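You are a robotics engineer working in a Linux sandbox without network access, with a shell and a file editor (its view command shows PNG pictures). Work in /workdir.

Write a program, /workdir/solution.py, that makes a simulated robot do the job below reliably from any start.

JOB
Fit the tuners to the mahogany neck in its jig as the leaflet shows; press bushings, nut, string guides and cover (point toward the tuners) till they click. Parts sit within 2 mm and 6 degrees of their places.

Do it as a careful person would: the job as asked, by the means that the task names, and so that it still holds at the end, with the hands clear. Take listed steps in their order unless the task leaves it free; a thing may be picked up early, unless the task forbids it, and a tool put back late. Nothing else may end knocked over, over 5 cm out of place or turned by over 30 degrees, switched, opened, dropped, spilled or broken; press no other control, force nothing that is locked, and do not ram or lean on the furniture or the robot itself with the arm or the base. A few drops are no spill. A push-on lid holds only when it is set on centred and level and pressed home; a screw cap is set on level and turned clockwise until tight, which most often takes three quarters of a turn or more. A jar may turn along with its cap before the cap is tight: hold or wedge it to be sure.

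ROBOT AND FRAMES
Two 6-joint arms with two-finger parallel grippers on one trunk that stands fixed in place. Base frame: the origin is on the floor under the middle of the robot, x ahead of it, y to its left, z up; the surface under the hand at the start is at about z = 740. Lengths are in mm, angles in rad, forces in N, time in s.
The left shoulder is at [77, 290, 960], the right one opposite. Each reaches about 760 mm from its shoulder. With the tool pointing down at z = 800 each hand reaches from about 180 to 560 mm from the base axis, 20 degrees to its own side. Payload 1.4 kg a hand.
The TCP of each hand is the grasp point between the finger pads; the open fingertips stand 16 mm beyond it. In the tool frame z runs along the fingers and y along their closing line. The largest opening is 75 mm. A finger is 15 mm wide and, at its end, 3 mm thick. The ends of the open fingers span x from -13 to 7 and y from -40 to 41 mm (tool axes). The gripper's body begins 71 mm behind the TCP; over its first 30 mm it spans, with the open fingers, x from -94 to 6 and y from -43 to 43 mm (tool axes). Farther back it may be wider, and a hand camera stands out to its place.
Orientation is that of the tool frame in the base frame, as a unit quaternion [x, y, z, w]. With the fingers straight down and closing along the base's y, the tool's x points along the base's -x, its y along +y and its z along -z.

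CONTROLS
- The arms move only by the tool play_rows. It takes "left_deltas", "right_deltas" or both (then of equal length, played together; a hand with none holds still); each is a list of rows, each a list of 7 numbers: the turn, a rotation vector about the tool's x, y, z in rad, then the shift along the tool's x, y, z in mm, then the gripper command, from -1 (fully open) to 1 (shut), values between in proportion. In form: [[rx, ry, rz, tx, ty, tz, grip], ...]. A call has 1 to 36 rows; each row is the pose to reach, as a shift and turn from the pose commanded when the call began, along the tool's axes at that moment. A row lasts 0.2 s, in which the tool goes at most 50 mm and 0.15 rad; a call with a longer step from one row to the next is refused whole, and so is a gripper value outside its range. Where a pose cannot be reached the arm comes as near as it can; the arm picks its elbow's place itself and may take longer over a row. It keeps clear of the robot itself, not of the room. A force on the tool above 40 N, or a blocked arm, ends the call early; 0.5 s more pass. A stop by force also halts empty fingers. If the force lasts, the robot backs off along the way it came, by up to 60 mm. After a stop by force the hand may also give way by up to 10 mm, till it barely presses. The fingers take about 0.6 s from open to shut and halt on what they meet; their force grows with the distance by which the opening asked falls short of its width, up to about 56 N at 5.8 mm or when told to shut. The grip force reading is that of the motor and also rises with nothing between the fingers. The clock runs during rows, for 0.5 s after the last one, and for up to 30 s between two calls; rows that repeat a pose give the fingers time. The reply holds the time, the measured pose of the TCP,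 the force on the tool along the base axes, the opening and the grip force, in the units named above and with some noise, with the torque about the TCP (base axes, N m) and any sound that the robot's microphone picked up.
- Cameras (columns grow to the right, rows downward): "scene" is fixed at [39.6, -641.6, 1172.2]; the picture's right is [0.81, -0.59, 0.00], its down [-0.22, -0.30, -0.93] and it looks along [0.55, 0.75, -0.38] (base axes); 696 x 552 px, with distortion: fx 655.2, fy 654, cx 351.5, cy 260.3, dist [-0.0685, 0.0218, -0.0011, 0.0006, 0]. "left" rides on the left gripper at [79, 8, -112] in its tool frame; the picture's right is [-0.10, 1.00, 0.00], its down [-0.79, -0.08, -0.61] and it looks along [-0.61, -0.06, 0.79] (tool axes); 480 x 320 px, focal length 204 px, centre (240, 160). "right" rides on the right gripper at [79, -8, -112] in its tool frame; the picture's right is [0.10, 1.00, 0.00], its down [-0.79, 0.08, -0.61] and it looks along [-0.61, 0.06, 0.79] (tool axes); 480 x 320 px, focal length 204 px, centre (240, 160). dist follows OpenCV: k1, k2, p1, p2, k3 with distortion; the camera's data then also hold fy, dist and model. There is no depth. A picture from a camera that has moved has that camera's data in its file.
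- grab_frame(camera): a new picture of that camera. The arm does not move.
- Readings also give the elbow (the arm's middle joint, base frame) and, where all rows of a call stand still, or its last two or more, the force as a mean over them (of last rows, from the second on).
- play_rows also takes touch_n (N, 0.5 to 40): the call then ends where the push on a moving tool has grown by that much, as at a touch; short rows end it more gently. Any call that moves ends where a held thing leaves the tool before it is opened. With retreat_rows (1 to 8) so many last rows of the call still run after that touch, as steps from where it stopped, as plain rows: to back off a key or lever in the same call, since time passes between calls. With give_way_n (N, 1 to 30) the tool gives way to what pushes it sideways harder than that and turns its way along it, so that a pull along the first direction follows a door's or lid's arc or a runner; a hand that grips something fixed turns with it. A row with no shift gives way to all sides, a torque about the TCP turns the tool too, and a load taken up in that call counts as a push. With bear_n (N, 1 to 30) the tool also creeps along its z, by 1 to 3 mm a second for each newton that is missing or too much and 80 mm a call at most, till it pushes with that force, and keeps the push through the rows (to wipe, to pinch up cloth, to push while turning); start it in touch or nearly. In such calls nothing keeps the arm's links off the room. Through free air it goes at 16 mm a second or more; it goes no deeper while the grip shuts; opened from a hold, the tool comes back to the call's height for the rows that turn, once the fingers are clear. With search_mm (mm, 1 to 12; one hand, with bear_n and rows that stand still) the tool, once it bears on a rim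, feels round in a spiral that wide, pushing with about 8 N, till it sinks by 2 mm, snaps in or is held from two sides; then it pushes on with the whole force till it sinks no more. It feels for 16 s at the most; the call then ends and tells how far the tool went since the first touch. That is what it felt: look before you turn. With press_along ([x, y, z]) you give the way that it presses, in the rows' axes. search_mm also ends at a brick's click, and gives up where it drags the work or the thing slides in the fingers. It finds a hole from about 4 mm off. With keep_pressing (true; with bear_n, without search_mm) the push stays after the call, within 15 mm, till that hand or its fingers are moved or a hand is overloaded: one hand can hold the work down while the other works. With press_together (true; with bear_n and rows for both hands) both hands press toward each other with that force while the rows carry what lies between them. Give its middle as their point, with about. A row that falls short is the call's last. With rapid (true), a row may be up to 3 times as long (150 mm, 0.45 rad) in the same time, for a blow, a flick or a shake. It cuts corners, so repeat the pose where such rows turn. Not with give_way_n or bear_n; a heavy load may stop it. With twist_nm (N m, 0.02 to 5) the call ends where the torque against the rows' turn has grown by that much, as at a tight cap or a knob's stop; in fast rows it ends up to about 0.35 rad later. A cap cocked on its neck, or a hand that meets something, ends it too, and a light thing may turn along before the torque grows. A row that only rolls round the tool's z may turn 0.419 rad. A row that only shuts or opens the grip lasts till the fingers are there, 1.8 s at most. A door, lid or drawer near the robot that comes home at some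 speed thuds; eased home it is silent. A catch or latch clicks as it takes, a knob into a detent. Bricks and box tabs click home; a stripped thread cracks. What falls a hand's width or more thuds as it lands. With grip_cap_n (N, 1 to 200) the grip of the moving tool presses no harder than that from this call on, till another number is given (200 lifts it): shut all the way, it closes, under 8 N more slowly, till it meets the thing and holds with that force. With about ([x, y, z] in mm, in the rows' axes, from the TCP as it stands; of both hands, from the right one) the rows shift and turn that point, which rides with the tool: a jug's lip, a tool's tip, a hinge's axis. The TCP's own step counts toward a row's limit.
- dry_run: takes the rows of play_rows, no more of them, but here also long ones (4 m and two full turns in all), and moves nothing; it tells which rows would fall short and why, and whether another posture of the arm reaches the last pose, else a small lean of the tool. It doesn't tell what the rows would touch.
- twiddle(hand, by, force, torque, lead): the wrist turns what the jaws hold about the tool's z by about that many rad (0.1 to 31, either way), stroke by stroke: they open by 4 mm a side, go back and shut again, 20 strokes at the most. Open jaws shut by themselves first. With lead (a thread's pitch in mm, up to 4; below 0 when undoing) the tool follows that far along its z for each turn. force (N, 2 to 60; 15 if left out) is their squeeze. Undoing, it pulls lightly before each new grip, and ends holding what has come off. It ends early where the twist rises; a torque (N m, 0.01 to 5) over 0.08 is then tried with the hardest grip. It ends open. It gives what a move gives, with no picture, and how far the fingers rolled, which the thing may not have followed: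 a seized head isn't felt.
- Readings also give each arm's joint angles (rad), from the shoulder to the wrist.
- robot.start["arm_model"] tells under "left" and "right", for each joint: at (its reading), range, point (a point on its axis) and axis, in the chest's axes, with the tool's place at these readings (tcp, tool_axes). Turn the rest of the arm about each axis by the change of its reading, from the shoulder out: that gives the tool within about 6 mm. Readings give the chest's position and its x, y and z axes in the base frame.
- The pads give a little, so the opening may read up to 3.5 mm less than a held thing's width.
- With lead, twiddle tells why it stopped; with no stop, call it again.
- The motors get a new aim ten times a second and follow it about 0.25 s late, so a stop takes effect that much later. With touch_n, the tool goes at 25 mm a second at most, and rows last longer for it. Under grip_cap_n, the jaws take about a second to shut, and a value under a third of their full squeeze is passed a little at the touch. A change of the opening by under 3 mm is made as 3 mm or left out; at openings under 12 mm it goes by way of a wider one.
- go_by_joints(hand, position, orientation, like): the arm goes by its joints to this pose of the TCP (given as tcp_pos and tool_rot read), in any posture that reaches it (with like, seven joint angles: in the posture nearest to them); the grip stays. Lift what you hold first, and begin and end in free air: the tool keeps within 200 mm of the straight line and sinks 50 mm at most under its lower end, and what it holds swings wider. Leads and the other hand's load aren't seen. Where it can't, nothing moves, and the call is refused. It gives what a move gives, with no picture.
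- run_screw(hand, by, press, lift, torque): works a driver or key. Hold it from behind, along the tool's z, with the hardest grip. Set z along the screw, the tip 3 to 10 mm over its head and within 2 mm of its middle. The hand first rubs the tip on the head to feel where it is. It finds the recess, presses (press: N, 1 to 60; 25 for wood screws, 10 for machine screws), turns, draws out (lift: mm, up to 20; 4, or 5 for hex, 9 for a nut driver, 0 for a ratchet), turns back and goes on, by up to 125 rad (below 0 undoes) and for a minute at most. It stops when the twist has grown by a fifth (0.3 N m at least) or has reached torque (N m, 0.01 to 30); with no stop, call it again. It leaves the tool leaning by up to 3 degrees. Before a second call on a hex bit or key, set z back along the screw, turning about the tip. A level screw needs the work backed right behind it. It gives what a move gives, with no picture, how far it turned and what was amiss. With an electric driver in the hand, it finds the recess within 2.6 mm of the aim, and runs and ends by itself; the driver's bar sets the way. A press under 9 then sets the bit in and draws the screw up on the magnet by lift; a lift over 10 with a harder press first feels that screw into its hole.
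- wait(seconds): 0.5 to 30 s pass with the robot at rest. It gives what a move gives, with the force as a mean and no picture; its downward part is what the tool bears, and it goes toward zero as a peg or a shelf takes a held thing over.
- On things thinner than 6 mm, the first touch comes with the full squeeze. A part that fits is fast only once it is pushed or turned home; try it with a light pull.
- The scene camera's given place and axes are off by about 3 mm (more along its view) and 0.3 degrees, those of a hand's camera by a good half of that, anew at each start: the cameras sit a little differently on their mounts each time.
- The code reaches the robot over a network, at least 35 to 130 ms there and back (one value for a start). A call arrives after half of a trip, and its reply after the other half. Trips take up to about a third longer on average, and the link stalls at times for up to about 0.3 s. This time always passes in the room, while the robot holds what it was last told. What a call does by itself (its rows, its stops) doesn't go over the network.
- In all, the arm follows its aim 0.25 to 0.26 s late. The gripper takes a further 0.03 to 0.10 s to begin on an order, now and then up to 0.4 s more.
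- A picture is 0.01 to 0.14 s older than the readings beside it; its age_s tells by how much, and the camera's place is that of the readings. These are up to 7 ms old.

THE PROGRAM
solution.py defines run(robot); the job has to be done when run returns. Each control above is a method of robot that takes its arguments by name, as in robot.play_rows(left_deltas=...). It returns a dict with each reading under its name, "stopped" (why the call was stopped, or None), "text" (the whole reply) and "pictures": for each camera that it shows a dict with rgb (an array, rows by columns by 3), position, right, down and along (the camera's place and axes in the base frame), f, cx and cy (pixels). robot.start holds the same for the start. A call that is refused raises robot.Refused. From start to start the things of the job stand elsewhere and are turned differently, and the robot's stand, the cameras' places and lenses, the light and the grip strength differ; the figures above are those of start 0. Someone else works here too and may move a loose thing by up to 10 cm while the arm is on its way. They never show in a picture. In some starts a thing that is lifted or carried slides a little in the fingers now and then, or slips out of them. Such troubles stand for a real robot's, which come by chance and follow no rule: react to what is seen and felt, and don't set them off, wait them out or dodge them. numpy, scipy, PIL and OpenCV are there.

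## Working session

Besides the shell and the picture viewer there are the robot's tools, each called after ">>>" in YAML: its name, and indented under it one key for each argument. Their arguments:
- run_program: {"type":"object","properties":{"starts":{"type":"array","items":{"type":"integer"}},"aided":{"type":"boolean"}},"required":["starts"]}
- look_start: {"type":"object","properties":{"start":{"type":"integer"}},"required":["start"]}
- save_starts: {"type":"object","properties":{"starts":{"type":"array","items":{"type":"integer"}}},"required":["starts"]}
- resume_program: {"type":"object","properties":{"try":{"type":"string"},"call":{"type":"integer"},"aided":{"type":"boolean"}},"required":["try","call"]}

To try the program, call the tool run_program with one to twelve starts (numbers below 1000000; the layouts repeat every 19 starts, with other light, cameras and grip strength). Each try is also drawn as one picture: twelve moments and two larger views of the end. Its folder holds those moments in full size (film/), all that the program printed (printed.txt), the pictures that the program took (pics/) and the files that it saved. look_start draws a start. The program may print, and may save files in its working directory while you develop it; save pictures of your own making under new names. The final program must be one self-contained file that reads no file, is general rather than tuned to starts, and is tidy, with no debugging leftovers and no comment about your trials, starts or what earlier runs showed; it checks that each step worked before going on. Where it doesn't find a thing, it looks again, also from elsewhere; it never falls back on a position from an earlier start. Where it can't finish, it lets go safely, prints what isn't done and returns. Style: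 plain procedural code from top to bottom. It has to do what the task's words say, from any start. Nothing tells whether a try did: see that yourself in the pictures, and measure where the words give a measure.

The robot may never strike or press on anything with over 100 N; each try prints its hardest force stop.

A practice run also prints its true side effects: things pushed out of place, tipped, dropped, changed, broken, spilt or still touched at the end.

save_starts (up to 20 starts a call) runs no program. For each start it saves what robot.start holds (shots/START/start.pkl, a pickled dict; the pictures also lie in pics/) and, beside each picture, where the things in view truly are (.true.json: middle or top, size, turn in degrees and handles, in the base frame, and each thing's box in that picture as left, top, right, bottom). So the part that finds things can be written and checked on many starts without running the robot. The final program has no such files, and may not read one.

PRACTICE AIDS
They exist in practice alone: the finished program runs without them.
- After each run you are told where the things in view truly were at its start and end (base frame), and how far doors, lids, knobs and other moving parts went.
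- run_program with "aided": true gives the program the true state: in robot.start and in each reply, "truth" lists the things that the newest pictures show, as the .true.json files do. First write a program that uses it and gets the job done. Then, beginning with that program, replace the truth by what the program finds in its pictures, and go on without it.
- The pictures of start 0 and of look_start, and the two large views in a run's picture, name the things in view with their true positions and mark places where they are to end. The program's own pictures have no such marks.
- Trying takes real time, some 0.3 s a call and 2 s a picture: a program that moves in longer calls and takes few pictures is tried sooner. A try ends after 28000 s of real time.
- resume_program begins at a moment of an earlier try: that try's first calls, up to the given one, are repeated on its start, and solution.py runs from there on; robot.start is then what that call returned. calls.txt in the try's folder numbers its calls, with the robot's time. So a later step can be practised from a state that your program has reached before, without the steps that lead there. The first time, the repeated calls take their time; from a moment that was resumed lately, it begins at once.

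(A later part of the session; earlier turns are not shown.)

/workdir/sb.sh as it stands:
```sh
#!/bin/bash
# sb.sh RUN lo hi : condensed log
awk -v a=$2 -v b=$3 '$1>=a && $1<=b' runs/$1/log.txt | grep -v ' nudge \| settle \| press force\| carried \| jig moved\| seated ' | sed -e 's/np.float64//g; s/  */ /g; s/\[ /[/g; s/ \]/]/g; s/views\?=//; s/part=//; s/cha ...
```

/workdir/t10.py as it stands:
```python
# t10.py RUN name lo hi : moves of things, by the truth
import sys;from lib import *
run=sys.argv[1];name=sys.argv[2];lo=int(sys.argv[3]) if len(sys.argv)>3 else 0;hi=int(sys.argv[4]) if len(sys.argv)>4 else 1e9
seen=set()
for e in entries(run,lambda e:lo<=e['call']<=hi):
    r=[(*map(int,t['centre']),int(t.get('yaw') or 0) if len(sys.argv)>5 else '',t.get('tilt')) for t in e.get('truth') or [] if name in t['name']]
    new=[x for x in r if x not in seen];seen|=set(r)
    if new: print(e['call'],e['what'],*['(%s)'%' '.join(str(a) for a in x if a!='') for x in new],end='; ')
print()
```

```bash
cd /workdir && cat src/k_fit.py src/e_motion.py
```

```text
# ---------------------------------------------------------------- the push fits

def note_neck_in_place():
    """Drops the landmarks that the neck now hides, and takes the tuners to stand in its holes."""
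    S.marks = S.marks[(S.marks[:, 16] != list(BODY_STATE).index("jig")) | (S.marks[:, 2] <= 760)]
    for part in S.parts:
        if part.fitted:
            x, y = min(POSTS, key=lambda post: length(part.frame[:2, 3] - on_neck(*post, 0)[:2, 3]))
            part.frame[:2, 3] = on_neck(x, y, 0)[:2, 3]
    S.clicks = 0


def on_neck(x, y, z):
    return S.body["neck"] @ pose(position=(x, y, z))


# For each push fit: how far above home the part first meets its place, how far above home it is let go
# (0 if it is pressed home while held), the height of the face to press on, and the fingers' opening for that.
FITS = {"bushing": Record(rim=18.2, release=4.5, face=9.0, opening=9.0),
        "nut": Record(rim=5.7, release=0.0, face=9.5, opening=0.0),
        "cover": Record(rim=6.1, release=2.2, face=8.9, opening=0.0),
        "guide": Record(rim=6.4, release=0.0, face=15.7, opening=0.0)}
RIDGE = 2.9  # so far above home the nut stands on the ridge before its slot
FORCES = (14, 20, 25, 29, 33)


def press_home(part):
    """Presses on a part that stands in its place, with the hand turned otherwise than in earlier attempts."""
    fit, local = FITS[part.kind], inverse(S.body["neck"]) @ part.frame
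    map_obstacles(part)
    tools, tips = pressing_poses((part.frame @ [0, 0, fit.face, 1])[:3], (0, *range(10, 41, 5)))
    costs = {hand: pose_cost(hand, tools, fit.opening, 0) - 0.5 * (hand == S.active) for hand in HANDS}
    for hand, tool in part.failed:
        costs[hand] += 1.5 * np.exp(-(length(tools[:, :3, 0] - tool[:3, 0]) / 0.6) ** 2)
    hand = min(HANDS, key=lambda each: costs[each].min())
    tool, edge = tools[costs[hand].argmin()], tips[costs[hand].argmin()]
    part.failed.append((hand, tool))
    note("pressplan", hand=hand, cost=costs[hand].min(), yaw=costs[hand].argmin() // 8 * 10, pitch=costs[hand].argmin() % 8 * 5 + 5)
    S.arm[hand].grip = 1 - 25 / 37.5
    travel(hand, shifted(tool, 24 * Z))
    set_fingers(hand, fit.opening)
    settle(hand, shifted(tool, 12 * Z), 1.5, 2, 3, edge, pace=5)
    look(hand)
    tool = shifted(tool, (S.body["neck"] @ local - part.frame)[:3, 3])
    for _ in range(3):
        settle(hand, shifted(tool, 3.5 * Z), 0.7, 1.5, 4, edge)
        settle(hand, tool, 0, 0, 1, edge)
        if length(miss_of(hand, tool, edge)[:2]) < 1.1:
            break
    note("touch", part=part, miss=miss_of(hand, tool, edge))
    press(hand, edge, FORCES)
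    glide(hand, shifted(tool, 22 * Z), 6)
    set_fingers(hand, 25)
    jolt()


def jolt():
    """Allows that a press has shifted the neck and the jig a little."""
    for name in ("neck", "jig"):
        disturb(name, [0, 0, 0.001, 0.4, 0.4, 0], 240 * Y)


def slide_into_slot(hand, goal):
    """Lands the held nut on the ridge, slides it against the end of the fingerboard and presses, until it clicks or has sunk in."""
    along = S.body["neck"][:3, 1]
    for tap in range(12):
        aim = twisted(goal, np.r_[0, 0, 0.5 * DEG * np.sqrt(tap) * np.sin(2.4 * tap), 0, 0, 0])
        if tap and tap % 3 == 0:
            bring(hand, shifted(goal, (RIDGE + 9) * Z - 2.3 * along), 2, 2, 2)
            see_held(hand)
        bring(hand, shifted(aim, (RIDGE + 2) * Z - 2.3 * along), 0.8, 1.0, 4)
        landed = bear_down(hand, shifted(aim, -2.3 * along), RIDGE - 3)[2]
        for push, drop in ((2.5, -0.3), (3.5, 1), (1, 3)):
            off = bear_down(hand, shifted(aim, push * along), landed - drop) + push * along
            note("slide", landed=landed, off=off, swing=twist_between(goal, tool_pose(hand) @ S.arm[hand].held.frame)[:3] / DEG)
        if off[2] < landed + 1.2 and S.clicks < 1:
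            note("inhand", part=Record(kind="nut", frame=tool_pose(hand) @ S.arm[hand].held.frame))
            press_held(hand, FORCES[:2])
        if S.clicks > 0 or (off[2] < min(landed - 1.6, RIDGE - 1) and off @ along > -1.2):
            return
    raise Setback("the nut won't go into its slot")


def insert(kind, place):
    """Brings a loose part to its place on the neck and lets it go there, pressed home if the grip allows."""
    fit = FITS[kind]
    hand = fetch(kind, shifted(on_neck(*place), fit.release * Z))
    goal = hold_over(hand, equal_goals(kind, shifted(on_neck(*place), fit.release * Z)), fit.rim - fit.release + 7)
    goal = pose(goal[:3, :3], on_neck(*place)[:3, 3])
    if kind == "nut":
        slide_into_slot(hand, goal)
    else:
        lower_into(hand, goal, fit.rim, fit.release)
    if not fit.release and S.clicks < 1:
        note("inhand", part=Record(kind=kind, frame=tool_pose(hand) @ S.arm[hand].held.frame))
        press_held(hand, FORCES)
    jolt()
    return let_go(hand)


def fit_part(kind, place):
    """Puts a part in its place on the neck and presses it until it clicks.

    A part that has clicked is fast in the neck and is not touched again.
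    """
    if S.clicks < 1:
        part = found_in_place(kind, on_neck(*place), 3.5) or insert(kind, place)
    for attempt in range(6):
        if S.clicks < 1 and attempt % 2 == 0 and not confirm(part, on_neck(*place), 3.0, 2.2, -1.5, 4.5, 13 * DEG):
            if attempt or part.lodged:
                raise Setback(f"the {kind} doesn't sit in its place")
            part.frame = pose(part.frame[:3, :3], on_neck(*place)[:3, 3] + Z)
        if S.clicks < 1:
            part.fitted = False
            press_home(part)
    if S.clicks < 1:
        part.lodged, part.failed = True, []
        raise Setback(f"the {kind} doesn't click")
    part = enter(kind, on_neck(*place))
    part.fitted = True
    drop_covered_marks(part)
    S.clicks = 0


def drop_covered_marks(part):
    """Drops the neck's landmarks under a fitted part."""
    hull = apply(inverse(S.body["neck"]) @ part.frame, S.shapes[part.kind].hull)[:, :2]
    covered = np.all((S.marks[:, :2] > hull.min(0) - 1.5) & (S.marks[:, :2] < hull.max(0) + 1.5), 1)
    S.marks = S.marks[~(covered & (S.marks[:, 16] == list(BODY_STATE).index("neck")))]


# ---------------------------------------------------------------- moving the arms

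STIFFNESS = np.array([80, 80, 80, 10, 10, 10]) * 1e3  # of the joints, in N mm a rad
PRELOAD = 5.0  # the force with which the tool stays on a part between two pushes
MOST_STRAIN = 0.183  # in rad; an arm whose big joints are wound up farther counts as blocked
WINDUP_LIMITS = np.array([0.015, 0.015, 0.015, 0.04, 0.04, 0.04])
TRUNK = np.array([(0, 0, 829), (148, 425, 27)])  # the middle and the half sizes of the shelf, in the base frame
# Balls that enclose the gripper: centre, radius, and the share of the opening by which each moves outward.
GRIPPER_BALLS = np.array([(87, 0, -126, 25, 0), (-21, 11, -71, 45, 0), (-52, 0, -150, 42, 0), (-101, 29, -50, 5, 0),
                          (0, 0, 3, 21, 0.5), (-15, -8, -35, 41, 0.5), (-82, 13, -67, 26, 0.5),
                          (6, 9, -17, 17, 0.5), (6, 14, -29, 17, 0.5), (6, 19, -41, 17, 0.5), (6, 23, -55, 17, 0.5)])
PARKED = {"left": pose(pointing_down(0.6), (250, 500, 930)), "right": pose(pointing_down(-0.6), (250, -520, 930))}


def other(hand):
    return HANDS[hand == "left"]


def reach_cost(hand, tools):
    """How awkward these tool poses are for the arm; infinite where it can't take them."""
    angles = joint_angles(hand, shifted(tools, S.origin))
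    offsets = S.state[ARM_STATE[hand]][:6]
    room = np.minimum(angles - offsets - LOWER, UPPER - angles + offsets).min(-1)
    stretch = 5 * np.maximum(1.55 - angles[..., 2], 0) ** 2 + 60 * np.maximum(0.65 - angles[..., 2], 0)
    return np.where((room > 0.06) & (angles[..., 2] > 0.45), stretch + 12 * np.maximum(0.3 - room, 0) ** 2, np.inf)


def body_cost(hand, tools, openings=25.0, margin=0.0):
    """A penalty for poses that, by the arm's readings, bring the gripper near the shelf in front of the robot's shoulders."""
    centres = GRIPPER_BALLS[:, :3] + np.reshape(openings, (-1, 1, 1)) * GRIPPER_BALLS[:, 4:] * Y
    points = apply(shifted(tools, S.origin), np.concatenate([centres, centres * [1, -1, 1]], 1))
    near = points[..., 0].min(-1) < TRUNK[1, 0] + 80
    if near.any():
        probe = pose(pointing_down(), tools[near][:, :3, 3].mean(0))
        points = points + (reading_for(hand, probe) - shifted(probe, S.origin))[:3] @ [0, 0, -70, 1]
    beyond = abs(points - TRUNK[0]) - TRUNK[1]
    room = (length(np.maximum(beyond, 0)) + np.minimum(beyond.max(-1), 0) - np.tile(GRIPPER_BALLS[:, 3], 2)).min(-1) - margin
    return np.where(room > 0, (np.maximum(17 - room, 0) / 6) ** 2, np.inf)


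def with_lag(hand, reading, angles, lag):
    """The command that lies ahead of a reading by these joint angles, and by those that bear the load."""
    axes, points, frame = joint_axes(hand, angles)
    strain = np.cross(axes, reading[:3, 3] - points)[:, 2] * S.arm[hand].load / STIFFNESS
    return joint_axes(hand, angles + lag + strain)[2] @ inverse(frame) @ reading


def relax(hand):
    """Takes the arm's command to be just what it reads."""
    arm = S.arm[hand]
    arm.lag, arm.windup, arm.command = np.zeros(6), np.zeros(6), arm.reading


def command_of(hand):
    """The command that rows have to start from, so that it can't creep far ahead of a tool that is held back."""
    arm = S.arm[hand]
    expected = with_lag(hand, arm.reading, arm.angles, arm.lag + arm.windup)
    if arm.load or arm.command is None:
        arm.command = expected
    surplus = twist_between(expected, arm.command)
    return twisted(expected, surplus * (1 - 9 / max(length(surplus * [100, 100, 100, 1, 1, 1]), 9)))


def rows_for(hand, start, commands):
    steps = inverse(start) @ np.array(commands)
    turns = turn_of(steps)
    for before, vector in zip(turns, turns[1:]):
        if length(vector - before) > np.pi:
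            vector -= 2 * np.pi * unit(vector)
    return np.c_[turns, steps[:, :3, 3], np.full(len(steps), S.arm[hand].grip)].tolist()


def play(hand, rows, **options):
    """Plays rows, and notices when a part leaves the fingers."""
    steps = np.vstack([np.r_[np.zeros(6), rows[0][6]], rows])
    splits = np.maximum(length(np.diff(steps[:, :3], axis=0)) / 0.14, length(np.diff(steps[:, 3:6], axis=0)) / 45).astype(int) + 1
    rows = np.vstack([np.linspace(before, row, count + 1)[1:] for before, row, count in zip(steps, steps[1:], splits)])[:36]
    reply = call("play_rows", **{hand + "_deltas": rows.tolist()}, **options)
    take_readings(reply)
    if S.arm[hand].angles[2] < 0.9:  # a stretched arm goes on swinging for a while
        take_readings(call("wait", seconds=1.0))
    if reply["stopped"]:
        relax(hand)
    elif "out of reach" in reply["text"] or S.arm[hand].command is None:
        S.arm[hand].command = None
    else:
        S.arm[hand].command = S.arm[hand].command @ pose(turn(rows[-1, :3]), rows[-1, 3:6])
    for each in HANDS:
        check_grip(each)
    return reply


def falls_short(hand, rows):
    return "fall short" in call("dry_run", **{hand + "_deltas": rows})["text"]


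def check_grip(hand):
    arm = S.arm[hand]
    if arm.held and not max(arm.held.width - 4.5, 2.5) < arm.width < arm.held.width + 2.5:
        note("lost", width=arm.width, at=tool_pose(hand)[:3, 3])
        kind, arm.held, arm.load = arm.held.kind, None, 0.0
        S.missed_at = None if kind == "neck" else tool_pose(hand)[:3, 3]
        raise Setback(f"the {kind} isn't in the fingers as it should be")


def friction_band(angles):
    """How far each joint trails its command while it turns; the shoulder's friction grows with its load."""
    spread = UPPER_ARM * np.sin(angles[1]) + FOREARM * np.sin(angles[1] + angles[2] - ELBOW_BEND)
    return np.array([0.004, 0.004 + 2.4e-5 * spread, 0.0085, 0.0065, 0.006, 0.005])


def follow(hand, readings, **options):
    """Leads the arm through these readings, allowing for the friction in its joints.

    arm.lag tells where each joint's command stands in the band within which the joint sticks,
    and arm.windup how far it has gone beyond that while the tool was held up.
    """
    arm = S.arm[hand]
    path = joint_angles(hand, np.array([arm.reading, *readings]))
    path = np.where(np.isnan(path), arm.angles, path)
    start, commands = command_of(hand), []
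    for reading, before, angles in zip(readings, path, path[1:]):
        pull = np.clip(abs(angles - before) / 0.001 - 0.3, 0, 1)
        arm.lag = arm.lag + pull * (np.sign(angles - before) * friction_band(angles) - arm.lag)
        commands.append(with_lag(hand, reading, angles, arm.lag))
    arm.windup = np.zeros(6)
    return play(hand, rows_for(hand, start, commands), **options)


def jacobian(hand, point):
    """The twist about a point of the tool that each joint makes."""
    arm = S.arm[hand]
    axes, points, _ = joint_axes(hand, arm.angles)
    lever = (arm.reading @ np.r_[point, 1])[:3] - points
    return np.c_[axes, np.cross(axes, lever)].T


def nudge(hand, tool, point, stiffness, pace=3.0):
    """A small move that brings a point of the tool to its place, at the cost of a slight turn.

    Turning a joint backward is unsure, so joints that would have to are left out where others can do the job.
    """
    arm, now = S.arm[hand], tool_pose(hand)
    miss = twist_between(now @ pose(position=point), tool @ pose(position=point))
    weights = np.r_[stiffness, 1, 1, 1]
    slopes, band = jacobian(hand, point) * weights[:, None], friction_band(arm.angles)
    best = (np.inf, None)
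    for used in np.ndindex((2,) * 6):
        active = slopes * used
        step = np.linalg.solve(active.T @ active + 400 * np.eye(6), active.T @ (weights * miss))
        doubt = (0.14 * abs(np.sign(step) * band - arm.lag) + 0.0003) * used
        cost = np.sum((weights * miss - active @ step) ** 2) + np.sum((slopes * doubt) ** 2) + 400 * step @ step
        best = min(best, (cost, step), key=lambda option: option[0])
    step, start, angles = best[1], arm.reading, arm.angles
    edge = np.where(step != 0, np.sign(step) * band, arm.lag)
    lag = arm.lag + 0.8 * (edge - arm.lag)
    count, kept = int(length(miss[3:]) / pace) + 1, np.clip(arm.windup, -WINDUP_LIMITS, WINDUP_LIMITS) * (miss[5] < 0.5)
    commands = [with_lag(hand, start, angles, lag + kept + step * (k + 1) / count) for k in range(count)]
    reply = play(hand, rows_for(hand, command_of(hand), commands))
    moved = arm.angles - angles
    note("nudge", ask=(step * 1e3).round().astype(int).tolist(), got=(moved * 1e3).round().astype(int).tolist(), surplus=twist_between(with_lag(hand, arm.reading, arm.angles, edge), arm.reading if arm.command is None else arm.command))
    if not reply["stopped"]:
        ahead = lag + step - moved
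        arm.lag = np.where((moved * step > 0) & (abs(moved) > 0.0015), edge, np.clip(ahead, -band, band))
        held_up = slopes[5] @ (moved - step) > min(1.0, -0.6 * miss[5]) and miss[5] < -0.5
        arm.windup = (kept + ahead - arm.lag) * held_up
    return reply


def press(hand, point, peaks):
    """Pushes straight down through a point of the tool and eases off again, harder each time, until something clicks.

    Each joint is wound up by just the torque that it has to bear, so that the soft wrist doesn't fold.
    """
    arm = S.arm[hand]
    start, angles, strain = arm.reading, arm.angles, -jacobian(hand, point)[5] / STIFFNESS
    command = command_of(hand)
    peaks = np.unique(np.minimum(peaks, MOST_STRAIN / abs(strain[:3]).max()))
    swells = [PRELOAD + (peak - PRELOAD) * np.sin(np.linspace(0, np.pi, 30)) for peak in peaks]
    for forces in [np.linspace(0, PRELOAD, 8), *swells]:
        commands = [with_lag(hand, start, angles, arm.lag + force * strain) for force in forces]
        rows = rows_for(hand, command, commands)
        if falls_short(hand, rows):
            break
        stopped = play(hand, rows)["stopped"]
        command = arm.reading if stopped else commands[-1]
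        note("press", force=forces.max(), read=arm.force, moved=twist_between(start @ pose(position=point), arm.reading @ pose(position=point)))
        if S.clicks > 0 or stopped:
            break
    play(hand, rows_for(hand, command, straight(command, start, 10)))
    arm.lag, arm.windup = np.zeros(6), np.zeros(6)


def bear(hand, load):
    """Winds the joints up to carry this weight."""
    arm = S.arm[hand]
    before = with_lag(hand, arm.reading, arm.angles, arm.lag)
    arm.load, arm.command = load, None
    play(hand, rows_for(hand, before, straight(before, with_lag(hand, arm.reading, arm.angles, arm.lag), 3)))


def straight(start, end, pace):
    twist = twist_between(start, end)
    count = int(max(length(twist[3:]) / pace, length(twist[:3]) / min(0.1, pace / 100))) + 1
    return [twisted(start, twist * k / count) for k in range(1, count + 1)]


def glide(hand, tool, pace=20.0, **options):
    """Moves the tool straight to a pose, at so many mm a row."""
    readings = straight(S.arm[hand].reading, reading_for(hand, tool), pace)
    for first in range(0, len(readings), 36):
        reply = follow(hand, readings[first:first + 36], **options)
        if reply["stopped"]:
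            break
    return reply


def miss_of(hand, tool, point=12 * Z):
    """How far a point of the tool is from where it would be in this pose."""
    return (tool @ np.r_[point, 1] - tool_pose(hand) @ np.r_[point, 1])[:3]


def settle(hand, tool, across, along, tries, point=12 * Z, pace=3.0, lever=0.0):
    """Nudges the tool until its point is so near its place, sideways and in height; a swing counts as at this lever."""
    def is_near():
        miss = miss_of(hand, tool, point)
        note("settle", miss=miss, across=across, q3=S.arm[hand].angles[2], swing=twist_between(tool_pose(hand), tool)[2] / DEG)
        return np.hypot(length(miss[:2]), lever * twist_between(tool_pose(hand), tool)[2]) < across and abs(miss[2]) < along

    for _ in range(tries):
        if is_near() or nudge(hand, tool, point, [70, 70, max(70, 2 * lever)], pace)["stopped"]:
            break
    return is_near()


def clear_height():
    """The height at which the tool, with what it holds, passes over all that is on the bench."""
    kinds = [arm.held.kind for arm in S.arm.values() if arm.held]
    return 895.0 if "neck" in kinds else 838.0 if kinds and not kinds[0].endswith("tuner") else 850.0


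def rise(hand):
    """Lifts the tool, drawing it toward the shoulder where the arm is too short."""
    tool = tool_pose(hand)
    if tool[2, 3] < clear_height() - 8:
        glide(hand, above(hand, tool, clear_height()))


def above(hand, tool, height):
    """The nearest pose at this height over a tool pose that the arm can take, clear of the robot's body."""
    inward = unit((np.array([60, 300 * SIDE[hand], 0]) - S.origin - tool[:3, 3]) * [1, 1, 0])
    lifted = shifted(tool, Z * max(height - tool[2, 3], 0))
    changes = np.array([(lean, back, 0) for back in (0, 10, 25, 50) for lean in (0, 0.1, 0.2, 0.35)] + [(0, 0, ahead) for ahead in (15, 30, 50)])
    options = np.array([twisted(lifted, np.r_[np.cross(Z, inward) * lean, inward * back + ahead * X]) for lean, back, ahead in changes])
    ways = np.array([[twisted(tool, share * twist_between(tool, option)) for share in (0.25, 0.5, 0.75, 1)] for option in options])
    crowding = np.minimum(body_cost(hand, ways, S.arm[hand].width), 30).mean(1)
    return options[np.argmin(np.minimum(reach_cost(hand, options), 50) + 0.5 * crowding + changes @ [3, 0.08, 0.02])]


def sweep(hand, tool, pace=30.0):
    """Swings the arm through free air by its joints, never lower than on a straight line."""
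    arm, goal = S.arm[hand], reading_for(hand, tool)
    start, end = arm.angles, joint_angles(hand, goal)
    if np.isnan(end).any():
        raise Setback(f"a place is out of the {hand} arm's reach")
    shares = np.linspace(0, 1, 41)
    path = np.array([joint_axes(hand, start + share * (end - start))[2] for share in shares])
    misfit = twist_between(path[0], arm.reading), twist_between(path[-1], goal)
    path = np.array([twisted(step, (1 - share) * misfit[0] + share * misfit[1]) for step, share in zip(path, shares)])
    path[:, 2, 3] = np.maximum(path[:, 2, 3], np.linspace(path[0, 2, 3], path[-1, 2, 3], 41))
    effort = np.maximum(length(np.diff(path[:, :3, 3], axis=0)) / pace, length(turn_of(inverse(path[:-1]) @ path[1:])) / (pace / 260))
    effort = np.r_[0, np.cumsum(effort + 1e-9)]
    count = int(effort[-1]) + 1
    places = np.interp(np.arange(1, count + 1) * effort[-1] / count, effort, np.arange(41))
    readings = [twisted(path[k], (place - k) * twist_between(path[k], path[k + 1]))
                for place, k in zip(places, np.minimum(places.astype(int), 39))]
    for first in range(0, count, 24):
        if follow(hand, readings[first:first + 24])["stopped"]:
            raise Setback(f"the {hand} arm was stopped on its way")
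    arm.command = None


def park(hand):
    if length(S.arm[hand].reading[:3, 3] - PARKED[hand][:3, 3]) > 60 and not S.arm[hand].held:
        rise(hand)
        sweep(hand, shifted(PARKED[hand], -S.origin))


def travel(hand, tool, slack=15.0):
    """Takes the tool up, across and down to within so much of a pose, with the other arm out of the way."""
    park(other(hand))
    S.active = hand
    rise(hand)
    sweep(hand, above(hand, tool, clear_height()))
    for _ in range(2):
        if length(miss_of(hand, tool)) > 5 and glide(hand, tool)["stopped"]:
            raise Setback(f"the {hand} hand was stopped")
    if length(miss_of(hand, tool)) > slack:
        raise Setback(f"the {hand} hand didn't get to its place")


def can_reach(hand, tools):
    """Asks the robot whether the arm gets through these poses without meeting the robot's body, and notes if it doesn't."""
    arm, top = S.arm[hand], above(hand, tools[0], clear_height())
    readings = [reading_for(hand, tool) for tool in (top, *straight(top, tools[0], 25), *tools[1:])]
    end = joint_angles(hand, readings[0])
    if not np.isnan(end).any():
        park(other(hand))
        way = np.array([joint_axes(hand, angles)[2] for angles in np.linspace(arm.angles, end, 6)[1:-1]])
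        way[:, 2, 3] = np.maximum(way[:, 2, 3], np.linspace(arm.reading[2, 3], readings[0][2, 3], 6)[1:-1])
        if not falls_short(hand, rows_for(hand, command_of(hand), [*way, *readings])):
            return True
    arm.refused.append(tools[-1])
    return False


def set_fingers(hand, width, **options):
    """Opens or shuts the fingers to a width; 0 shuts them with force."""
    S.arm[hand].grip = float(np.clip(1 - width / 37.5, -1, 1))
    return play(hand, [[0, 0, 0, 0, 0, 0, S.arm[hand].grip]] * 2, **options)


def viewpoint(hand, target, distance, yaw=None, steepness=18 * DEG):
    """A tool pose from which the camera sees the target from this far, well ahead of the fingers."""
    outward = target + S.origin - [60, 300 * SIDE[hand], 0]
    wanted = np.arctan2(outward[1], outward[0]) if yaw is None else yaw
    options, costs = [], []
    for swing in np.arange(-90, 91, 15) * DEG:
        for pitch in np.arange(-20, 41, 10) * DEG:
            rotation = pointing_down(wanted + swing, pitch)
            sight = rotation @ [-np.sin(steepness), 0, np.cos(steepness)]
            options.append(pose(rotation, target - distance * sight - rotation @ S.arm[hand].mount[:3, 3]))
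            costs.append(abs(swing) + 2 * abs(pitch))
    options = np.array(options)
    options[:, 2, 3] = np.maximum(options[:, 2, 3], 825)
    nearness = np.maximum(170 - (options @ S.arm[hand].mount)[:, 0, 3] - S.origin[0], 0) / 20
    costs = costs + reach_cost(hand, options) + body_cost(hand, options, S.arm[hand].width, 10) + nearness
    return options[np.argmin(costs)], np.min(costs)
```

```bash
cd /workdir && ./sb.sh 071_start38 1018 1260 170; python t10.py 071_start38 bushing 1000 1300; python t10.py 071_start38 neck 1000 1500 y; python t10.py 071_start38 jig 1000 1500 y
```

```text
1018 checkpoint name=bushing 4
1028 inspect m167/21,m132/22 <bushing [-104. 263. 744.] t63 c0.64 e0.33> found=<bushing [-104.1 263.1 744.5] t64 c0.86 e0.38>
1030 plan left width=14.10 direct=False cost=7.43
1035 before m246/85 <bushing [-103.9 262.5 744.5] t63 c0.81 e0.38> ch=[0. -0.1 -0.3 0.2 -0.7 -0.]
1039 shut miss=[0. 0.1 0.2 -0.2 -0.9 -0.6] width=13.10
1046 held m106/25 <bushing [-176.2 389.9 755.7] t63 c0.78 e0.27> ch=[0.2 0.1 0. -0. 0. -0.1]
1050 aside off=[-0.3 0.2 -0. 0.2 -0. 0.2] <bushing [-175.6 390.8 744.1] t63 c0.00 e0.00>
1062 inspect m306/91,m83/14 <bushing [-175.4 390.8 744.3] t63 c0.00 e1.00> found=<bushing [-175.2 388.8 744.3] t63 c0.86 e0.36>
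1064 plan left width=14.10 direct=True cost=2.94
1068 before m84/1 <bushing [-175.1 388.4 744.3] t63 c0.83 e0.33> ch=[0.1 0. 0. 0.1 -0.4 -0.]
1080 shut miss=[-0.6 0.2 -0. -1.1 -1. 2.] width=13.10
1087 held m116/55 <bushing [21.7 41.3 803.1] t1 c-0.26 e0.33> ch=[0.1 0.1 0. -0.1 0.1 -0.2]
1092 tap aim=[0.2 -0.2 0.] over=[0.3 -1.6 18.5] off=[0.8 0.1 15.2]
1093 sink z=12.08
1107 measure m50/20,m41/36 <bushing [21.4 42.2 780.7] t6 c0.64 e0.37> off=[4.5 3.9 0.6 -0.2 0.5 2.3]
1107 pressplan hand=left cost=inf yaw=0 pitch=5
1110 >> play_rows left hand out of reach, approached as far as the arm can: row 2 (row 2: the arm can't take that pose from this posture; short by 4.0 mm and 0.035 rad)
1112 >> play_rows left hand out of reach, approached as far as the arm can: row 1 (row 1: the arm can't take that pose from this posture; short by 19.0 mm and 0.105 rad)
1152 touch <bushing [21.4 42.2 780.7] t6 c0.00 e1.00> miss=[0.1 0.1 -0.5]
1170 >> play_rows left hand out of reach, approached as far as the arm can: row 1 (row 1: the arm can't take that pose from this posture; short by 2.0 mm and 0.052 rad)
1173 pressplan hand=left cost=inf yaw=0 pitch=5
1176 >> play_rows left hand out of reach, approached as far as the arm can: row 2 (row 2: the arm can't take that pose from this posture; short by 4.0 mm and 0.035 rad)
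1178 >> play_rows left hand out of reach, approached as far as the arm can: row 1 (row 1: the arm can't take that pose from this posture; short by 17.0 mm and 0.105 rad)
1212 touch <bushing [21.4 42.2 780.7] t6 c0.00 e1.00> miss=[1.8 -0.8 -2.2]
1230 >> play_rows left hand out of reach, approached as far as the arm can: row 1 (row 1: the arm can't take that pose from this posture; short by 1.0 mm and 0.07 rad)
1249 >> play_rows stopped in row 3 (left hand): the arm was blocked; the commanded pose is now the measured one
1250 setback the left hand was stopped
1251 >> dry_run left hand would fall short: row 2, 3, 4, 5, 6 (row 2: joint 3 at its end (1 is at the shoulder); short by 7.0 mm and 0.052 rad; another posture of the arm
1252 >> dry_run left hand would fall short: row 2, 3, 4, 5, 6 (row 2: joint 3 at its end (1 is at the shoulder); short by 80.0 mm and 0.052 rad; another posture of the ar
1253 >> play_rows stopped in row 24 (left hand): the arm was blocked; the commanded pose is now the measured one
1254 setback the left arm was stopped on its way
1009 touch (471 -16 784 0) (398 351 744 0) (513 -56 783 0) (513 -16 783 0) (392 246 746 63) (471 -56 783 0); 1018 checkpoint (471 -16 783 0); 1039 shut (392 244 746 63); 1046 held (315 376 757 63); 1050 aside (316 375 746 63); 1080 shut (314 373 747 64); 1087 held (512 25 808 2); 1092 tap (513 25 798 1); 1093 sink (513 25 795 1); 1107 measure (513 24 784 0); 1152 touch (513 24 784 3); 1250 setback (514 24 784 0); 1271 setback (515 -54 783 0) (513 -14 783 0) (512 25 784 0) (473 -56 783 0); 1288 setback (472 -15 783 0) (514 -14 783 0) (512 26 784 0) (473 -55 783 0); 
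1009 touch (492 221 783 -90 0); 1173 pressplan (492 222 783 -90 0); 1271 setback (484 222 784 -88 0); 1305 setback (484 223 784 -88 0); 1356 setback (482 225 783 -87 0); 1373 setback (481 226 783 -86 0); 1390 setback (479 227 783 -86 0); 1407 setback (477 228 783 -85 0); 1424 setback (473 229 783 -84 0); 1441 setback (472 229 783 -84 0); 1458 setback (471 230 783 -84 0); 
```

```bash
cd /workdir && cat src/h_handle.py
```

```text
# ---------------------------------------------------------------- looking closely

def landmarks_in(cameras):
    """Roughly how many landmarks each of these cameras would have near by in its picture."""
    frames = np.array([S.body[name] for name in BODY_STATE])[S.marks[::6, 16].astype(int)]
    local = apply(inverse(cameras), apply(frames, S.marks[::6, None, :3])[:, 0])
    x, y, depth = np.moveaxis(local, -1, 0)
    return np.sum((abs(x) < 1.1 * depth) & (y > -0.75 * depth) & (y < 0.2 * depth) & (depth < 300), 1)


def close_views(spot, radius, count=2, earlier=()):
    """Looks at a spot from near by, each time from another side; gives these views along with the earlier ones."""
    def likeness(sight):
        return 3 * np.exp(-(length(sights - sight) / 0.55) ** 2)

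    choices = np.array([(yaw, pitch, roll, distance) for yaw in range(-160, 161, 20) for pitch in (-40, -25, -10, 8, 22, 34, 46)
                        for roll in (0, -40, 40) for distance in (115, 135, 160, 190, 230) if distance > 3.5 * radius])
    yaws, pitches, rolls, distances = choices.T * [[DEG], [DEG], [DEG], [1]]
    rotations = np.array([pointing_down(*angles) for angles in zip(yaws, pitches, rolls)])
    sights = rotations @ [-np.sin(0.24), 0, np.cos(0.24)]
    line = spot - sights[:, None] * np.arange(12, 90, 3.0)[:, None]
    over_shelf = spot + S.origin + sights * (SHELF[2] - spot[2]) / sights[:, 2:]
    common = (4 * np.any(ground_at(line) > line[..., 2] - 3, 1) + np.clip((SHELF[:2] + radius + 20 - abs(over_shelf[:, :2])).min(1) / 2, 0, 20)
              + distances / 50 + 2 * abs(pitches - 0.4) + 3 * abs(rolls) + 10 * np.maximum(sights[:, 2] + 0.65, 0))
    common += sum(likeness(unit(spot - view.camera[:3, 3])) for view in earlier)
    tools, costs = {}, {}
    for hand in HANDS:
        tools[hand] = pose(rotations, spot - sights * distances[:, None] - rotations @ S.arm[hand].mount[:3, 3])
        costs[hand] = common + 0.4 * reach_cost(hand, tools[hand])
        chosen, width = costs[hand] < np.inf, S.arm[hand].width
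        near = tools[hand][chosen]
        costs[hand][chosen] += (body_cost(hand, near, width, 10) + clash_cost(shifted(near, -14 * Z), width)
                                + 3 * np.exp(-landmarks_in(near @ S.arm[hand].mount) / 10))
    views = []
    for _ in range(count + 3):
        hand = min(HANDS, key=lambda each: costs[each].min() - 1.0 * (each == S.active))
        k = costs[hand].argmin()
        if len(views) == count or costs[hand][k] == np.inf:
            break
        for each in HANDS:
            costs[each] += likeness(sights[k])
        costs[hand][k] = np.inf
        if can_reach(hand, [tools[hand][k]]):
            travel(hand, tools[hand][k], np.inf)
            views.append(look(hand))
    if not views:
        raise Setback("no camera gets near")
    return [*earlier, *views]


def inspect(part):
    """Replaces a loose part by what close views show there; gives the nearest such part, or None."""
    map_obstacles()
    model, spot = S.shapes[part.kind], middle_of(part)
    part.tries += 1
    area = [(spot[k] - model.radius - 8, spot[k] + model.radius + 8) for k in (0, 1)]
    S.parts = [each for each in S.parts if each is not part and not (is_doubtful(each) and lies_within(each, area))]
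    views = []
    for _ in range(1 if is_doubtful(part) and part.tries == 1 else 2):
        views = close_views(apply(part.frame, model.hull).mean(0), model.radius, 2, views)
        found = [each for each in find_parts(views, area, S.parts) if each.colour + 4 * each.edges > 1.5 - 0.06 * S.setbacks]
        if found:
            break
    S.parts += found
    note("inspect", views=views, part=part, found=found)
    seen = min(found, key=lambda each: length(middle_of(each) - spot) + 15 * (each.kind != part.kind), default=None)
    if seen:
        seen.tries, seen.failed = part.tries, part.failed
        if seen.kind == "nut":
            find_nut_top(seen, views)
        if not S.shapes[seen.kind].spins:
            seen.frame = upright_spin(seen.frame)
    return seen


def find_loose(kind, near):
    """Inspects the parts that look like this kind until one proves to be so, and searches the bench when none is left."""
    def rank(part):
        glint = is_doubtful(part) and any(each.fitted and distance_to(each, middle_of(part)) < 25 for each in S.parts)
        return (length(middle_of(part) - near) + 300 * part.tries + 500 * is_doubtful(part) + 2000 * (part.kind != kind)
                + 3000 * glint - 1e4 * part.lodged)

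    searched = False
    for _ in range(20):
        alike = [part for part in S.parts if not part.fitted and S.shapes[part.kind].colour == S.shapes[kind].colour
                 and (part.kind == kind or not (part.tries or part.lodged))]
        if not alike and searched:
            break
        if not alike:
            search_bench()
            searched = True
            continue
        part = min(alike, key=rank)
        seen = part if part.lodged else inspect(part)
        if seen and seen.kind == kind:
            return seen
        if not seen and part.kind == kind and rank(part) < 3000:
            search_round(middle_of(part))
    raise Setback(f"no loose {kind} is in sight")


def refit(kind, views, frame, modes, steps=np.zeros((0, 6))):
    """Fits a part near an expected pose, starting from that pose and from these twists of it.

    The modes are the twists by which the pose may be off.
    """
    model = S.shapes[kind]
    prior, hub = inverse(modes.T @ modes), apply(frame, np.array([model.weight], float))[0]
    twists = np.vstack([np.zeros(6), steps])
    frames = refine(model, views, np.array([twisted(frame, twist, hub) for twist in twists]), prior, twists, False, (2.0, 1.4, 1.0, 0.8))
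    score, colour, edges = appraise(model, views, frames)
    k = np.argmax(score - 0.012 * abs(score.max()) * np.sqrt(np.sum(twists @ prior * twists, 1)))
    return Record(kind=kind, frame=frames[k], score=score[k], colour=colour[k], edges=edges[k])


def star(*sizes):
    """Twists of these sizes along each of the six axes, either way."""
    steps = np.vstack([np.diag(size) for size in sizes])
    return np.vstack([steps, -steps])[np.tile(steps.any(1), 2)]


def is_there(seen):
    return seen.colour + 2 * seen.edges > 0.45 and seen.edges > 0.12 and seen.colour > -0.15


def measure(kind, goal, rise, count):
    """How a part sits that should be at a goal, or up to so far above it; None if it isn't to be seen there."""
    model = S.shapes[kind]
    map_obstacles()
    views = close_views(apply(goal, model.hull).mean(0), model.radius, count)
    steps = np.vstack([star([0.2, 0.2, 0, 1.5, 1.5, 0]) + np.r_[np.zeros(5), lift] for lift in np.arange(0, rise + 1, 3)])
    seen = refit(kind, views, goal, np.diag([0.1, 0.1, 0.1, 2, 2, 3]), steps)
    note("measure", views=views, part=seen, off=twist_between(goal, seen.frame))
    return seen.frame if is_there(seen) and seen.edges > 0.21 and seen.colour + 2 * seen.edges > 0.85 else None


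def slot_signs(frame, view):
    """How much darker a nut in this pose is where its string slots would be than between them; negative if no darker."""
    sight = unit(apply(inverse(frame), view.camera[None, :3, 3])[0] - [0, 0, 9.5])
    bands = [(np.linspace((0, -1.7, 9.5), (0, 1.7, 9.5), 8), sight[2]),
             (np.linspace((0, 2.25, 8.1), (0, 2.25, 9.9), 8) * [1, np.sign(sight[1]), 1], abs(sight[1]))]
    places = np.linspace(-1, 1, 5)[:, None, None] + np.arange(-17.5, 18, 3.5)[:, None] + np.linspace(-0.6, 0.6, 5)
    signs = 0.0
    for band, facing in bands:
        pixels = project(view.camera, (band + places[..., None, None] * X) @ frame[:3, :3].T + frame[:3, 3])[0]
        if facing > 0.2 and not sample(view.mask, pixels, cv2.INTER_NEAREST).any():
            light = sample(view.rgb.mean(2), pixels, cv2.INTER_CUBIC)
            light = light.mean(3).min(2) / light.max()
            signs += facing * (np.mean(light[:, 1::2] - (light[:, :-1:2] + light[:, 2::2]) / 2, 1).max() - 0.05)
    return signs


def find_nut_top(nut, views):
    """Settles which long edge of the nut is its top, with more views if these leave it in doubt."""
    flipped = nut.frame @ pose(turn(np.pi * X), 9.5 * Z)
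    lead = sum(slot_signs(nut.frame, view) - slot_signs(flipped, view) for view in views)
    note("slots", lead=lead)
    if abs(lead) < 0.12:
        lead = sum(slot_signs(nut.frame, view) - slot_signs(flipped, view) for view in close_views(middle_of(nut), 22, 4, views))
        note("slots", lead=lead)
    if lead < 0:
        nut.frame = flipped


# ---------------------------------------------------------------- picking up and setting down

def approach_of(tool):
    """The way up that keeps a part between the open fingers."""
    return unit(Z - tool[:3, 1] * tool[2, 1])


def squeezed(kind, frame, grip):
    """A part's pose in the tool frame once the pads have lined it up as the grip intends."""
    closing = grip[:3, 1]
    wanted = frame[:3, :3].T @ Y
    closing = unit(wanted * [1, 1, 0]) if kind not in ("nut", "cover") else closing
    centre = apply(frame, grip[None, :3, 3] + 12 * grip[:3, 2])[0]
    frame = twisted(frame, np.r_[np.cross(frame[:3, :3] @ closing, Y), 0, 0, 0], centre)
    return shifted(frame, Y * (inverse(grip)[1, 3] - frame[1, 3]))


def feasible_move(part, goal, detour):
    """The best move for a part among those that the robot says it can make, or None."""
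    map_obstacles(part)
    for _ in range(12):
        move = plan_move(part, goal, detour)
        if move.cost == np.inf:
            break
        tool = part.frame @ move.grip
        part.failed.append((move.hand, tool))
        set_fingers(move.hand, move.width + OPENING)
        if can_reach(move.hand, [shifted(tool, 25 * approach_of(tool)), tool]):
            return move
    return None


def drag(part):
    """Bears lightly on a part that the fingers can't get round, and drags it into the open."""
    for _ in range(8):
        cost, hand, tool, tip, way = plan_drag(part)
        if cost < np.inf and set_fingers(hand, 0) and can_reach(hand, [shifted(tool, 20 * Z), tool, shifted(tool, way)]):
            break
    else:
        raise Setback(f"no arm gets at the {part.kind}")
    note("drag", cost=cost, hand=hand, way=way, part=part)
    travel(hand, shifted(tool, 20 * Z))
    look(hand)
    for height in (10, 4, 0):
        settle(hand, shifted(tool, height * Z), 1.2, 1.2, 3, tip)
    bear(hand, -3.0)
    glide(hand, shifted(tool_pose(hand), way + 4 * unit(way)), 3)
    bear(hand, 0.0)
    glide(hand, shifted(tool, way + 25 * Z), 8)
    set_fingers(hand, 25)
    part.frame, part.failed = shifted(part.frame, way - 3 * unit(way)), []


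def reach_round(hand, tool, easing):
    """Lowers the open fingers round a part, and tells whether they got there; the limits ease by so much with each attempt.

    Fingertips that stop a little short stand on the ground. If they stop far short, they stand on the part.
    """
    for attempt in range(7):
        settle(hand, shifted(tool, 4 * approach_of(tool)), 1.3, 2, 3, pace=5)
        settle(hand, tool, 1.7, 0.8, 3)
        miss, slack = miss_of(hand, tool), 1 + easing * attempt
        if miss[2] < -3.6 - 0.4 * S.setbacks:
            break
        if length(miss[:2]) < 1.7 * slack and miss[2] < 0.8 * slack:
            return True
    return False


def lifts_neck(hand):
    """Raises the hand a little, and tells whether the neck's landmarks have then left their places."""
    matches = look(hand).neck_matches
    glide(hand, shifted(tool_pose(hand), 7 * Z), 3)
    now = look(hand).neck_matches
    note("lifts", before=matches, now=now)
    return now < 0.45 * matches - 5


def pick(part, move, goal):
    hand, arm = move.hand, S.arm[move.hand]
    tool = part.frame @ move.grip
    perched, part.lodged = neck_is_on_posts() and middle_of(part)[2] > NECK_LEVEL, False
    way, height = approach_of(tool), 28 if part.kind.endswith("tuner") or perched else 17
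    travel(hand, shifted(tool, (height + 4) * way))
    settle(hand, shifted(tool, height * way), 2.5, 3, 2, pace=6)
    view = look(hand)
    seen = refit(part.kind, [view], part.frame, np.diag([0.01, 0.01, 0.02, 1, 1, 0.1]), star([0, 0, 0, 2, 2, 0]))
    note("before", view=view, part=seen, change=twist_between(part.frame, seen.frame))
    if not is_there(seen):
        raise Setback(f"the {part.kind} isn't where it was")
    tool = seen.frame @ move.grip
    settle(hand, shifted(tool, (height - 7) * way), 1.5, 3, 3, pace=5)
    if not reach_round(hand, tool, 0.1 if perched else 0.25):
        glide(hand, shifted(tool, height * way), 5)
        raise Setback(f"the fingers don't get round the {part.kind}")
    set_fingers(hand, 0)
    reached = tool_pose(hand)
    note("shut", miss=twist_between(tool, reached), width=arm.width)
    frame = squeezed(part.kind, inverse(reached) @ seen.frame, move.grip)
    arm.held = Record(kind=part.kind, frame=frame, width=move.width, source=reached, goal=goal)
    check_grip(hand)
    S.parts.remove(part)
    if perched and lifts_neck(hand):
        glide(hand, reached, 3)
        let_go(hand)
        raise Setback(f"the neck comes along with the {part.kind}")
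    glide(hand, shifted(reached, 25 * way), 8)


def see_held(hand):
    """Corrects where the held part sits in the fingers: it mostly creeps a little, and now and then it slides."""
    view, held, tool = look(hand), S.arm[hand].held, tool_pose(hand)
    frame = tool @ held.frame
    hub, (x, y, z) = apply(frame, np.array([S.shapes[held.kind].weight], float))[0], tool[:3, :3].T
    swing = np.r_[y, np.cross(y, hub - tool[:3, 3] - 12 * z)]
    spin = np.r_[frame[:3, 2], np.cross(frame[:3, 2], hub - frame[:3, 3])] * held.kind.endswith("tuner")
    modes = np.array([swing, spin, np.r_[0, 0, 0, x], np.r_[0, 0, 0, z]])
    crept, slid = (refit(held.kind, [view], frame, np.vstack([modes * sizes, np.diag([0.008] * 3 + [0.25] * 3)]),
                         np.vstack([modes * sizes * share for share in (-1.5, -0.7, 0.7, 1.5)]))
                   for sizes in np.array([[0.012, 0.06, 0.8, 0.8], [0.2, 0.15, 3, 3]])[..., None])
    plausible = held.kind == "nut" and crept.edges > 0.4  # a nut's shaded side hardly shows, so a wrong pose may fit better
    seen = slid if slid.edges > max(crept.edges + 0.15, 0.36) and slid.score > crept.score and not plausible else crept
    note("held", view=view, part=seen, change=twist_between(frame, seen.frame), slid=seen is slid, other=(round(crept.edges, 2), round(slid.edges, 2)))
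    if seen.edges > 0.27 and is_there(seen):
        held.frame = inverse(tool) @ seen.frame
        if seen is slid and seen.frame[:3, 2] @ frame[:3, 2] < np.cos(5 * DEG):
            raise Setback(f"the {held.kind} has slid in the fingers")


def hover(hand, frame, height):
    """Brings the held part so high over a pose, and looks how it sits in the fingers."""
    tool = frame @ inverse(S.arm[hand].held.frame)
    travel(hand, shifted(tool, (height + 6) * Z))
    settle(hand, shifted(tool, height * Z), 2, 2, 2, pace=6)
    see_held(hand)


def hold_over(hand, goals, height):
    """Brings the held part over the handiest of these goals, and gives that goal."""
    held = S.arm[hand].held
    map_obstacles()
    tools = goals @ inverse(held.frame)
    costs = np.min([fitting_cost(hand, shifted(tools, lift * Z), held.width + OPENING) + 2 * lift for lift in (0.5, 1.5, 3)], 0)
    for k in np.argsort(costs)[:4]:
        if costs[k] < np.inf and can_reach(hand, [shifted(tools[k], height * Z), tools[k]]):
            hover(hand, goals[k], height)
            return goals[k]
    raise Setback(f"the {held.kind} can't be brought to its place in this grip")


def bring(hand, frame, across, along, tries):
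    """Nudges the held part to a pose, minding its foot most; gives how far the foot is then off."""
    held = S.arm[hand].held
    tool, foot = frame @ inverse(held.frame), held.frame[:3, 3]
    settle(hand, tool, across, along, tries, foot, lever=S.shapes[held.kind].lever)
    return -miss_of(hand, tool, foot)


def bear_down(hand, frame, height):
    """Nudges the held part once toward this height over a pose; gives how far from that pose its foot then is."""
    return bring(hand, shifted(frame, height * Z), 0, 0, 1) + height * Z


def press_held(hand, forces):
    held = S.arm[hand].held
    press(hand, (held.frame @ [0, 0, FITS[held.kind].face / 2, 1])[:3], forces)


def lower_into(hand, goal, rim, floor):
    """Lowers the held part into a recess, from its rim down to a floor, both so far above a goal.

    As long as it lands on the rim, it is lifted and tried where the recess is then likeliest to be,
    given that the camera tells least about distances along its line of sight.
    """
    sight = unit(goal[:3, 3] - (tool_pose(hand) @ S.arm[hand].mount)[:3, 3])
    strays = np.mgrid[-7:7.1:0.25, -7:7.1:0.25, :1].reshape(3, -1).T
    odds = (2 + length(strays - 0.5 * sight * [1, 1, 0]) ** 2 - 0.8 * (strays @ sight - 0.5 * sight[:2] @ sight[:2]) ** 2) ** -2
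    kind, landings, depth = S.arm[hand].held.kind, [rim - 0.4], min(3.2, 0.55 * (rim - floor))
    for tap in range(21):
        stray, level = strays[odds.argmax()], np.clip(np.median(landings) + 0.4, rim, rim + 1.5)
        aim = twisted(goal, np.r_[0, 0, 0.5 * DEG * np.sqrt(tap) * np.sin(1.7 * tap), stray])
        if tap and tap % 7 == 0:
            bring(hand, shifted(goal, (rim + 7) * Z), 2, 2, 2)
            see_held(hand)
        over = bring(hand, shifted(aim, (level + 1.8) * Z), 0.7, 1.0, 4) + (level + 1.8) * Z
        off = over if over[2] < level - depth else bear_down(hand, aim, level - 5)
        if off[2] > level + 0.4:
            off = bear_down(hand, aim, level - 5)
        note("tap", aim=stray, over=over, off=off)
        there = shifted(aim, off * [1, 1, 0])
        if off[2] < level - 1.2:
            off[2] = bear_down(hand, there, max(level - 6, floor - 1))[2]
            note("sink", z=off[2])
        if kind == "guide" and level - depth <= off[2] < np.median(landings) - 1.5 and S.clicks < 1:
            press_held(hand, FORCES[:2])
        if S.clicks > 0:
            return
        if off[2] < level - depth:
            beside_post = kind == "bushing" and length((there - goal)[:2, 3]) > 4.5
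            if not beside_post and bring(hand, shifted(there, floor * Z), 3, 0.8, 3)[2] < 4.2:
                return
            bring(hand, shifted(there, (level + 2) * Z), 3, 1.5, 2)
        landings.append(max(off[2], rim - 1.5))
        for touched in [stray, *np.linspace(stray + over, stray + off, 3) * [1, 1, 0]]:
            odds *= 1 - 0.27 * np.exp(-(length(strays - touched) / 1.1) ** 2)
    raise Setback(f"the {kind} won't go into its place")


def let_go(hand):
    """Opens the fingers a little and lifts them clear."""
    arm, tool = S.arm[hand], tool_pose(hand)
    held, arm.held = arm.held, None
    S.parts.append(new_part(held.kind, tool @ held.frame, edges=1.0))
    set_fingers(hand, max(held.width + OPENING, 13))
    glide(hand, shifted(tool, 30 * approach_of(tool)), 6)
    return S.parts[-1]


def set_aside(hand):
    """Sets the held part down where it can be gripped afresh, or else where it was taken from."""
    held = S.arm[hand].held
    map_obstacles()
    finishing = {each: finishing_costs(each, held.kind, held.goal) for each in HANDS}
    for _ in range(4):
        _, tool, cost = staging(hand, held.kind, inverse(held.frame)[None], np.array([held.width + OPENING]), np.zeros(1), held.goal, finishing)
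        if cost < np.inf and can_reach(hand, [shifted(tool, 12 * Z), tool]):
            frame = tool @ held.frame
            break
    else:
        frame = held.source @ held.frame
        frame = shifted(frame, np.clip(resting_lift(S.shapes[held.kind], frame), 0, 3) * Z)
    hover(hand, frame, 12)
    bring(hand, shifted(frame, 4 * Z), 2, 1.5, 2)
    bring(hand, shifted(frame, -0.3 * Z), 2.5, 0.8, 2)
    note("aside", off=twist_between(frame, tool_pose(hand) @ held.frame), part=Record(kind=held.kind, frame=frame))
    return let_go(hand)


def fetch(kind, goal):
    """Gets a loose part of this kind into a hand, in a grip that serves to bring it to the goal."""
    part = find_loose(kind, goal[:3, 3])
    for detour in (3.5, 5, 7, 10, 14, 20):
        move, stuck = feasible_move(part, goal, detour), part.lodged
        note("plan", move=move)
        if move is None and stuck:
            part.lodged = False
            raise Setback(f"the {kind} is stuck where no arm gets at it")
        if move is None:
            drag(part)
        else:
            pick(part, move, goal)
            if move.direct and not stuck:
                return move.hand
            part = set_aside(move.hand)
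        S.missed_at, part = middle_of(part), inspect(part)
        if part is None or part.kind != kind:
            raise Setback(f"the {kind} isn't where it was put")
        S.missed_at = None
    raise Setback(f"the {kind} won't come to hand")


def sits_well(frame, goal, round_part, across, low, high, lean):
    """Whether a pose is so near a goal: sideways, in height and in its turn."""
    off = twist_between(goal, frame)
    return length(off[3:5]) < across and low < off[5] < high and length(off[:2]) < lean and (round_part or abs(off[2]) < lean)


def enter(kind, frame):
    """Lists a part at this pose, in the stead of whatever was thought to be there."""
    part = new_part(kind, frame, edges=1.0)
    S.parts = [each for each in S.parts if (each.fitted and each.kind != kind) or not overlap(part, each)] + [part]
    return part


def found_in_place(kind, goal, rise):
    """After a setback: the part that has come to stand at a goal all the same, or None."""
    if not S.setbacks or any(part.lodged for part in S.parts):
        return None
    frame = measure(kind, goal, rise, 2)
    if frame is None or not sits_well(frame, goal, not S.shapes[kind].spins, 2.5, -2, rise, 9 * DEG):
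        return None
    return enter(kind, frame)


def confirm(part, goal, rise, *limits):
    """Looks whether a part is in its place, and once more if it doesn't seem so; if not, it counts as loose again."""
    for count, reach in ((2, rise), (4, 14 if part.kind == "bushing" else rise + 3)):
        frame = measure(part.kind, goal, reach, count)
        part.fitted = frame is not None and sits_well(frame, goal, not S.shapes[part.kind].spins, *limits)
        part.frame, part.lodged = part.frame if frame is None else frame, frame is not None and not part.fitted
        if part.fitted:
            break
    return part.fitted
```

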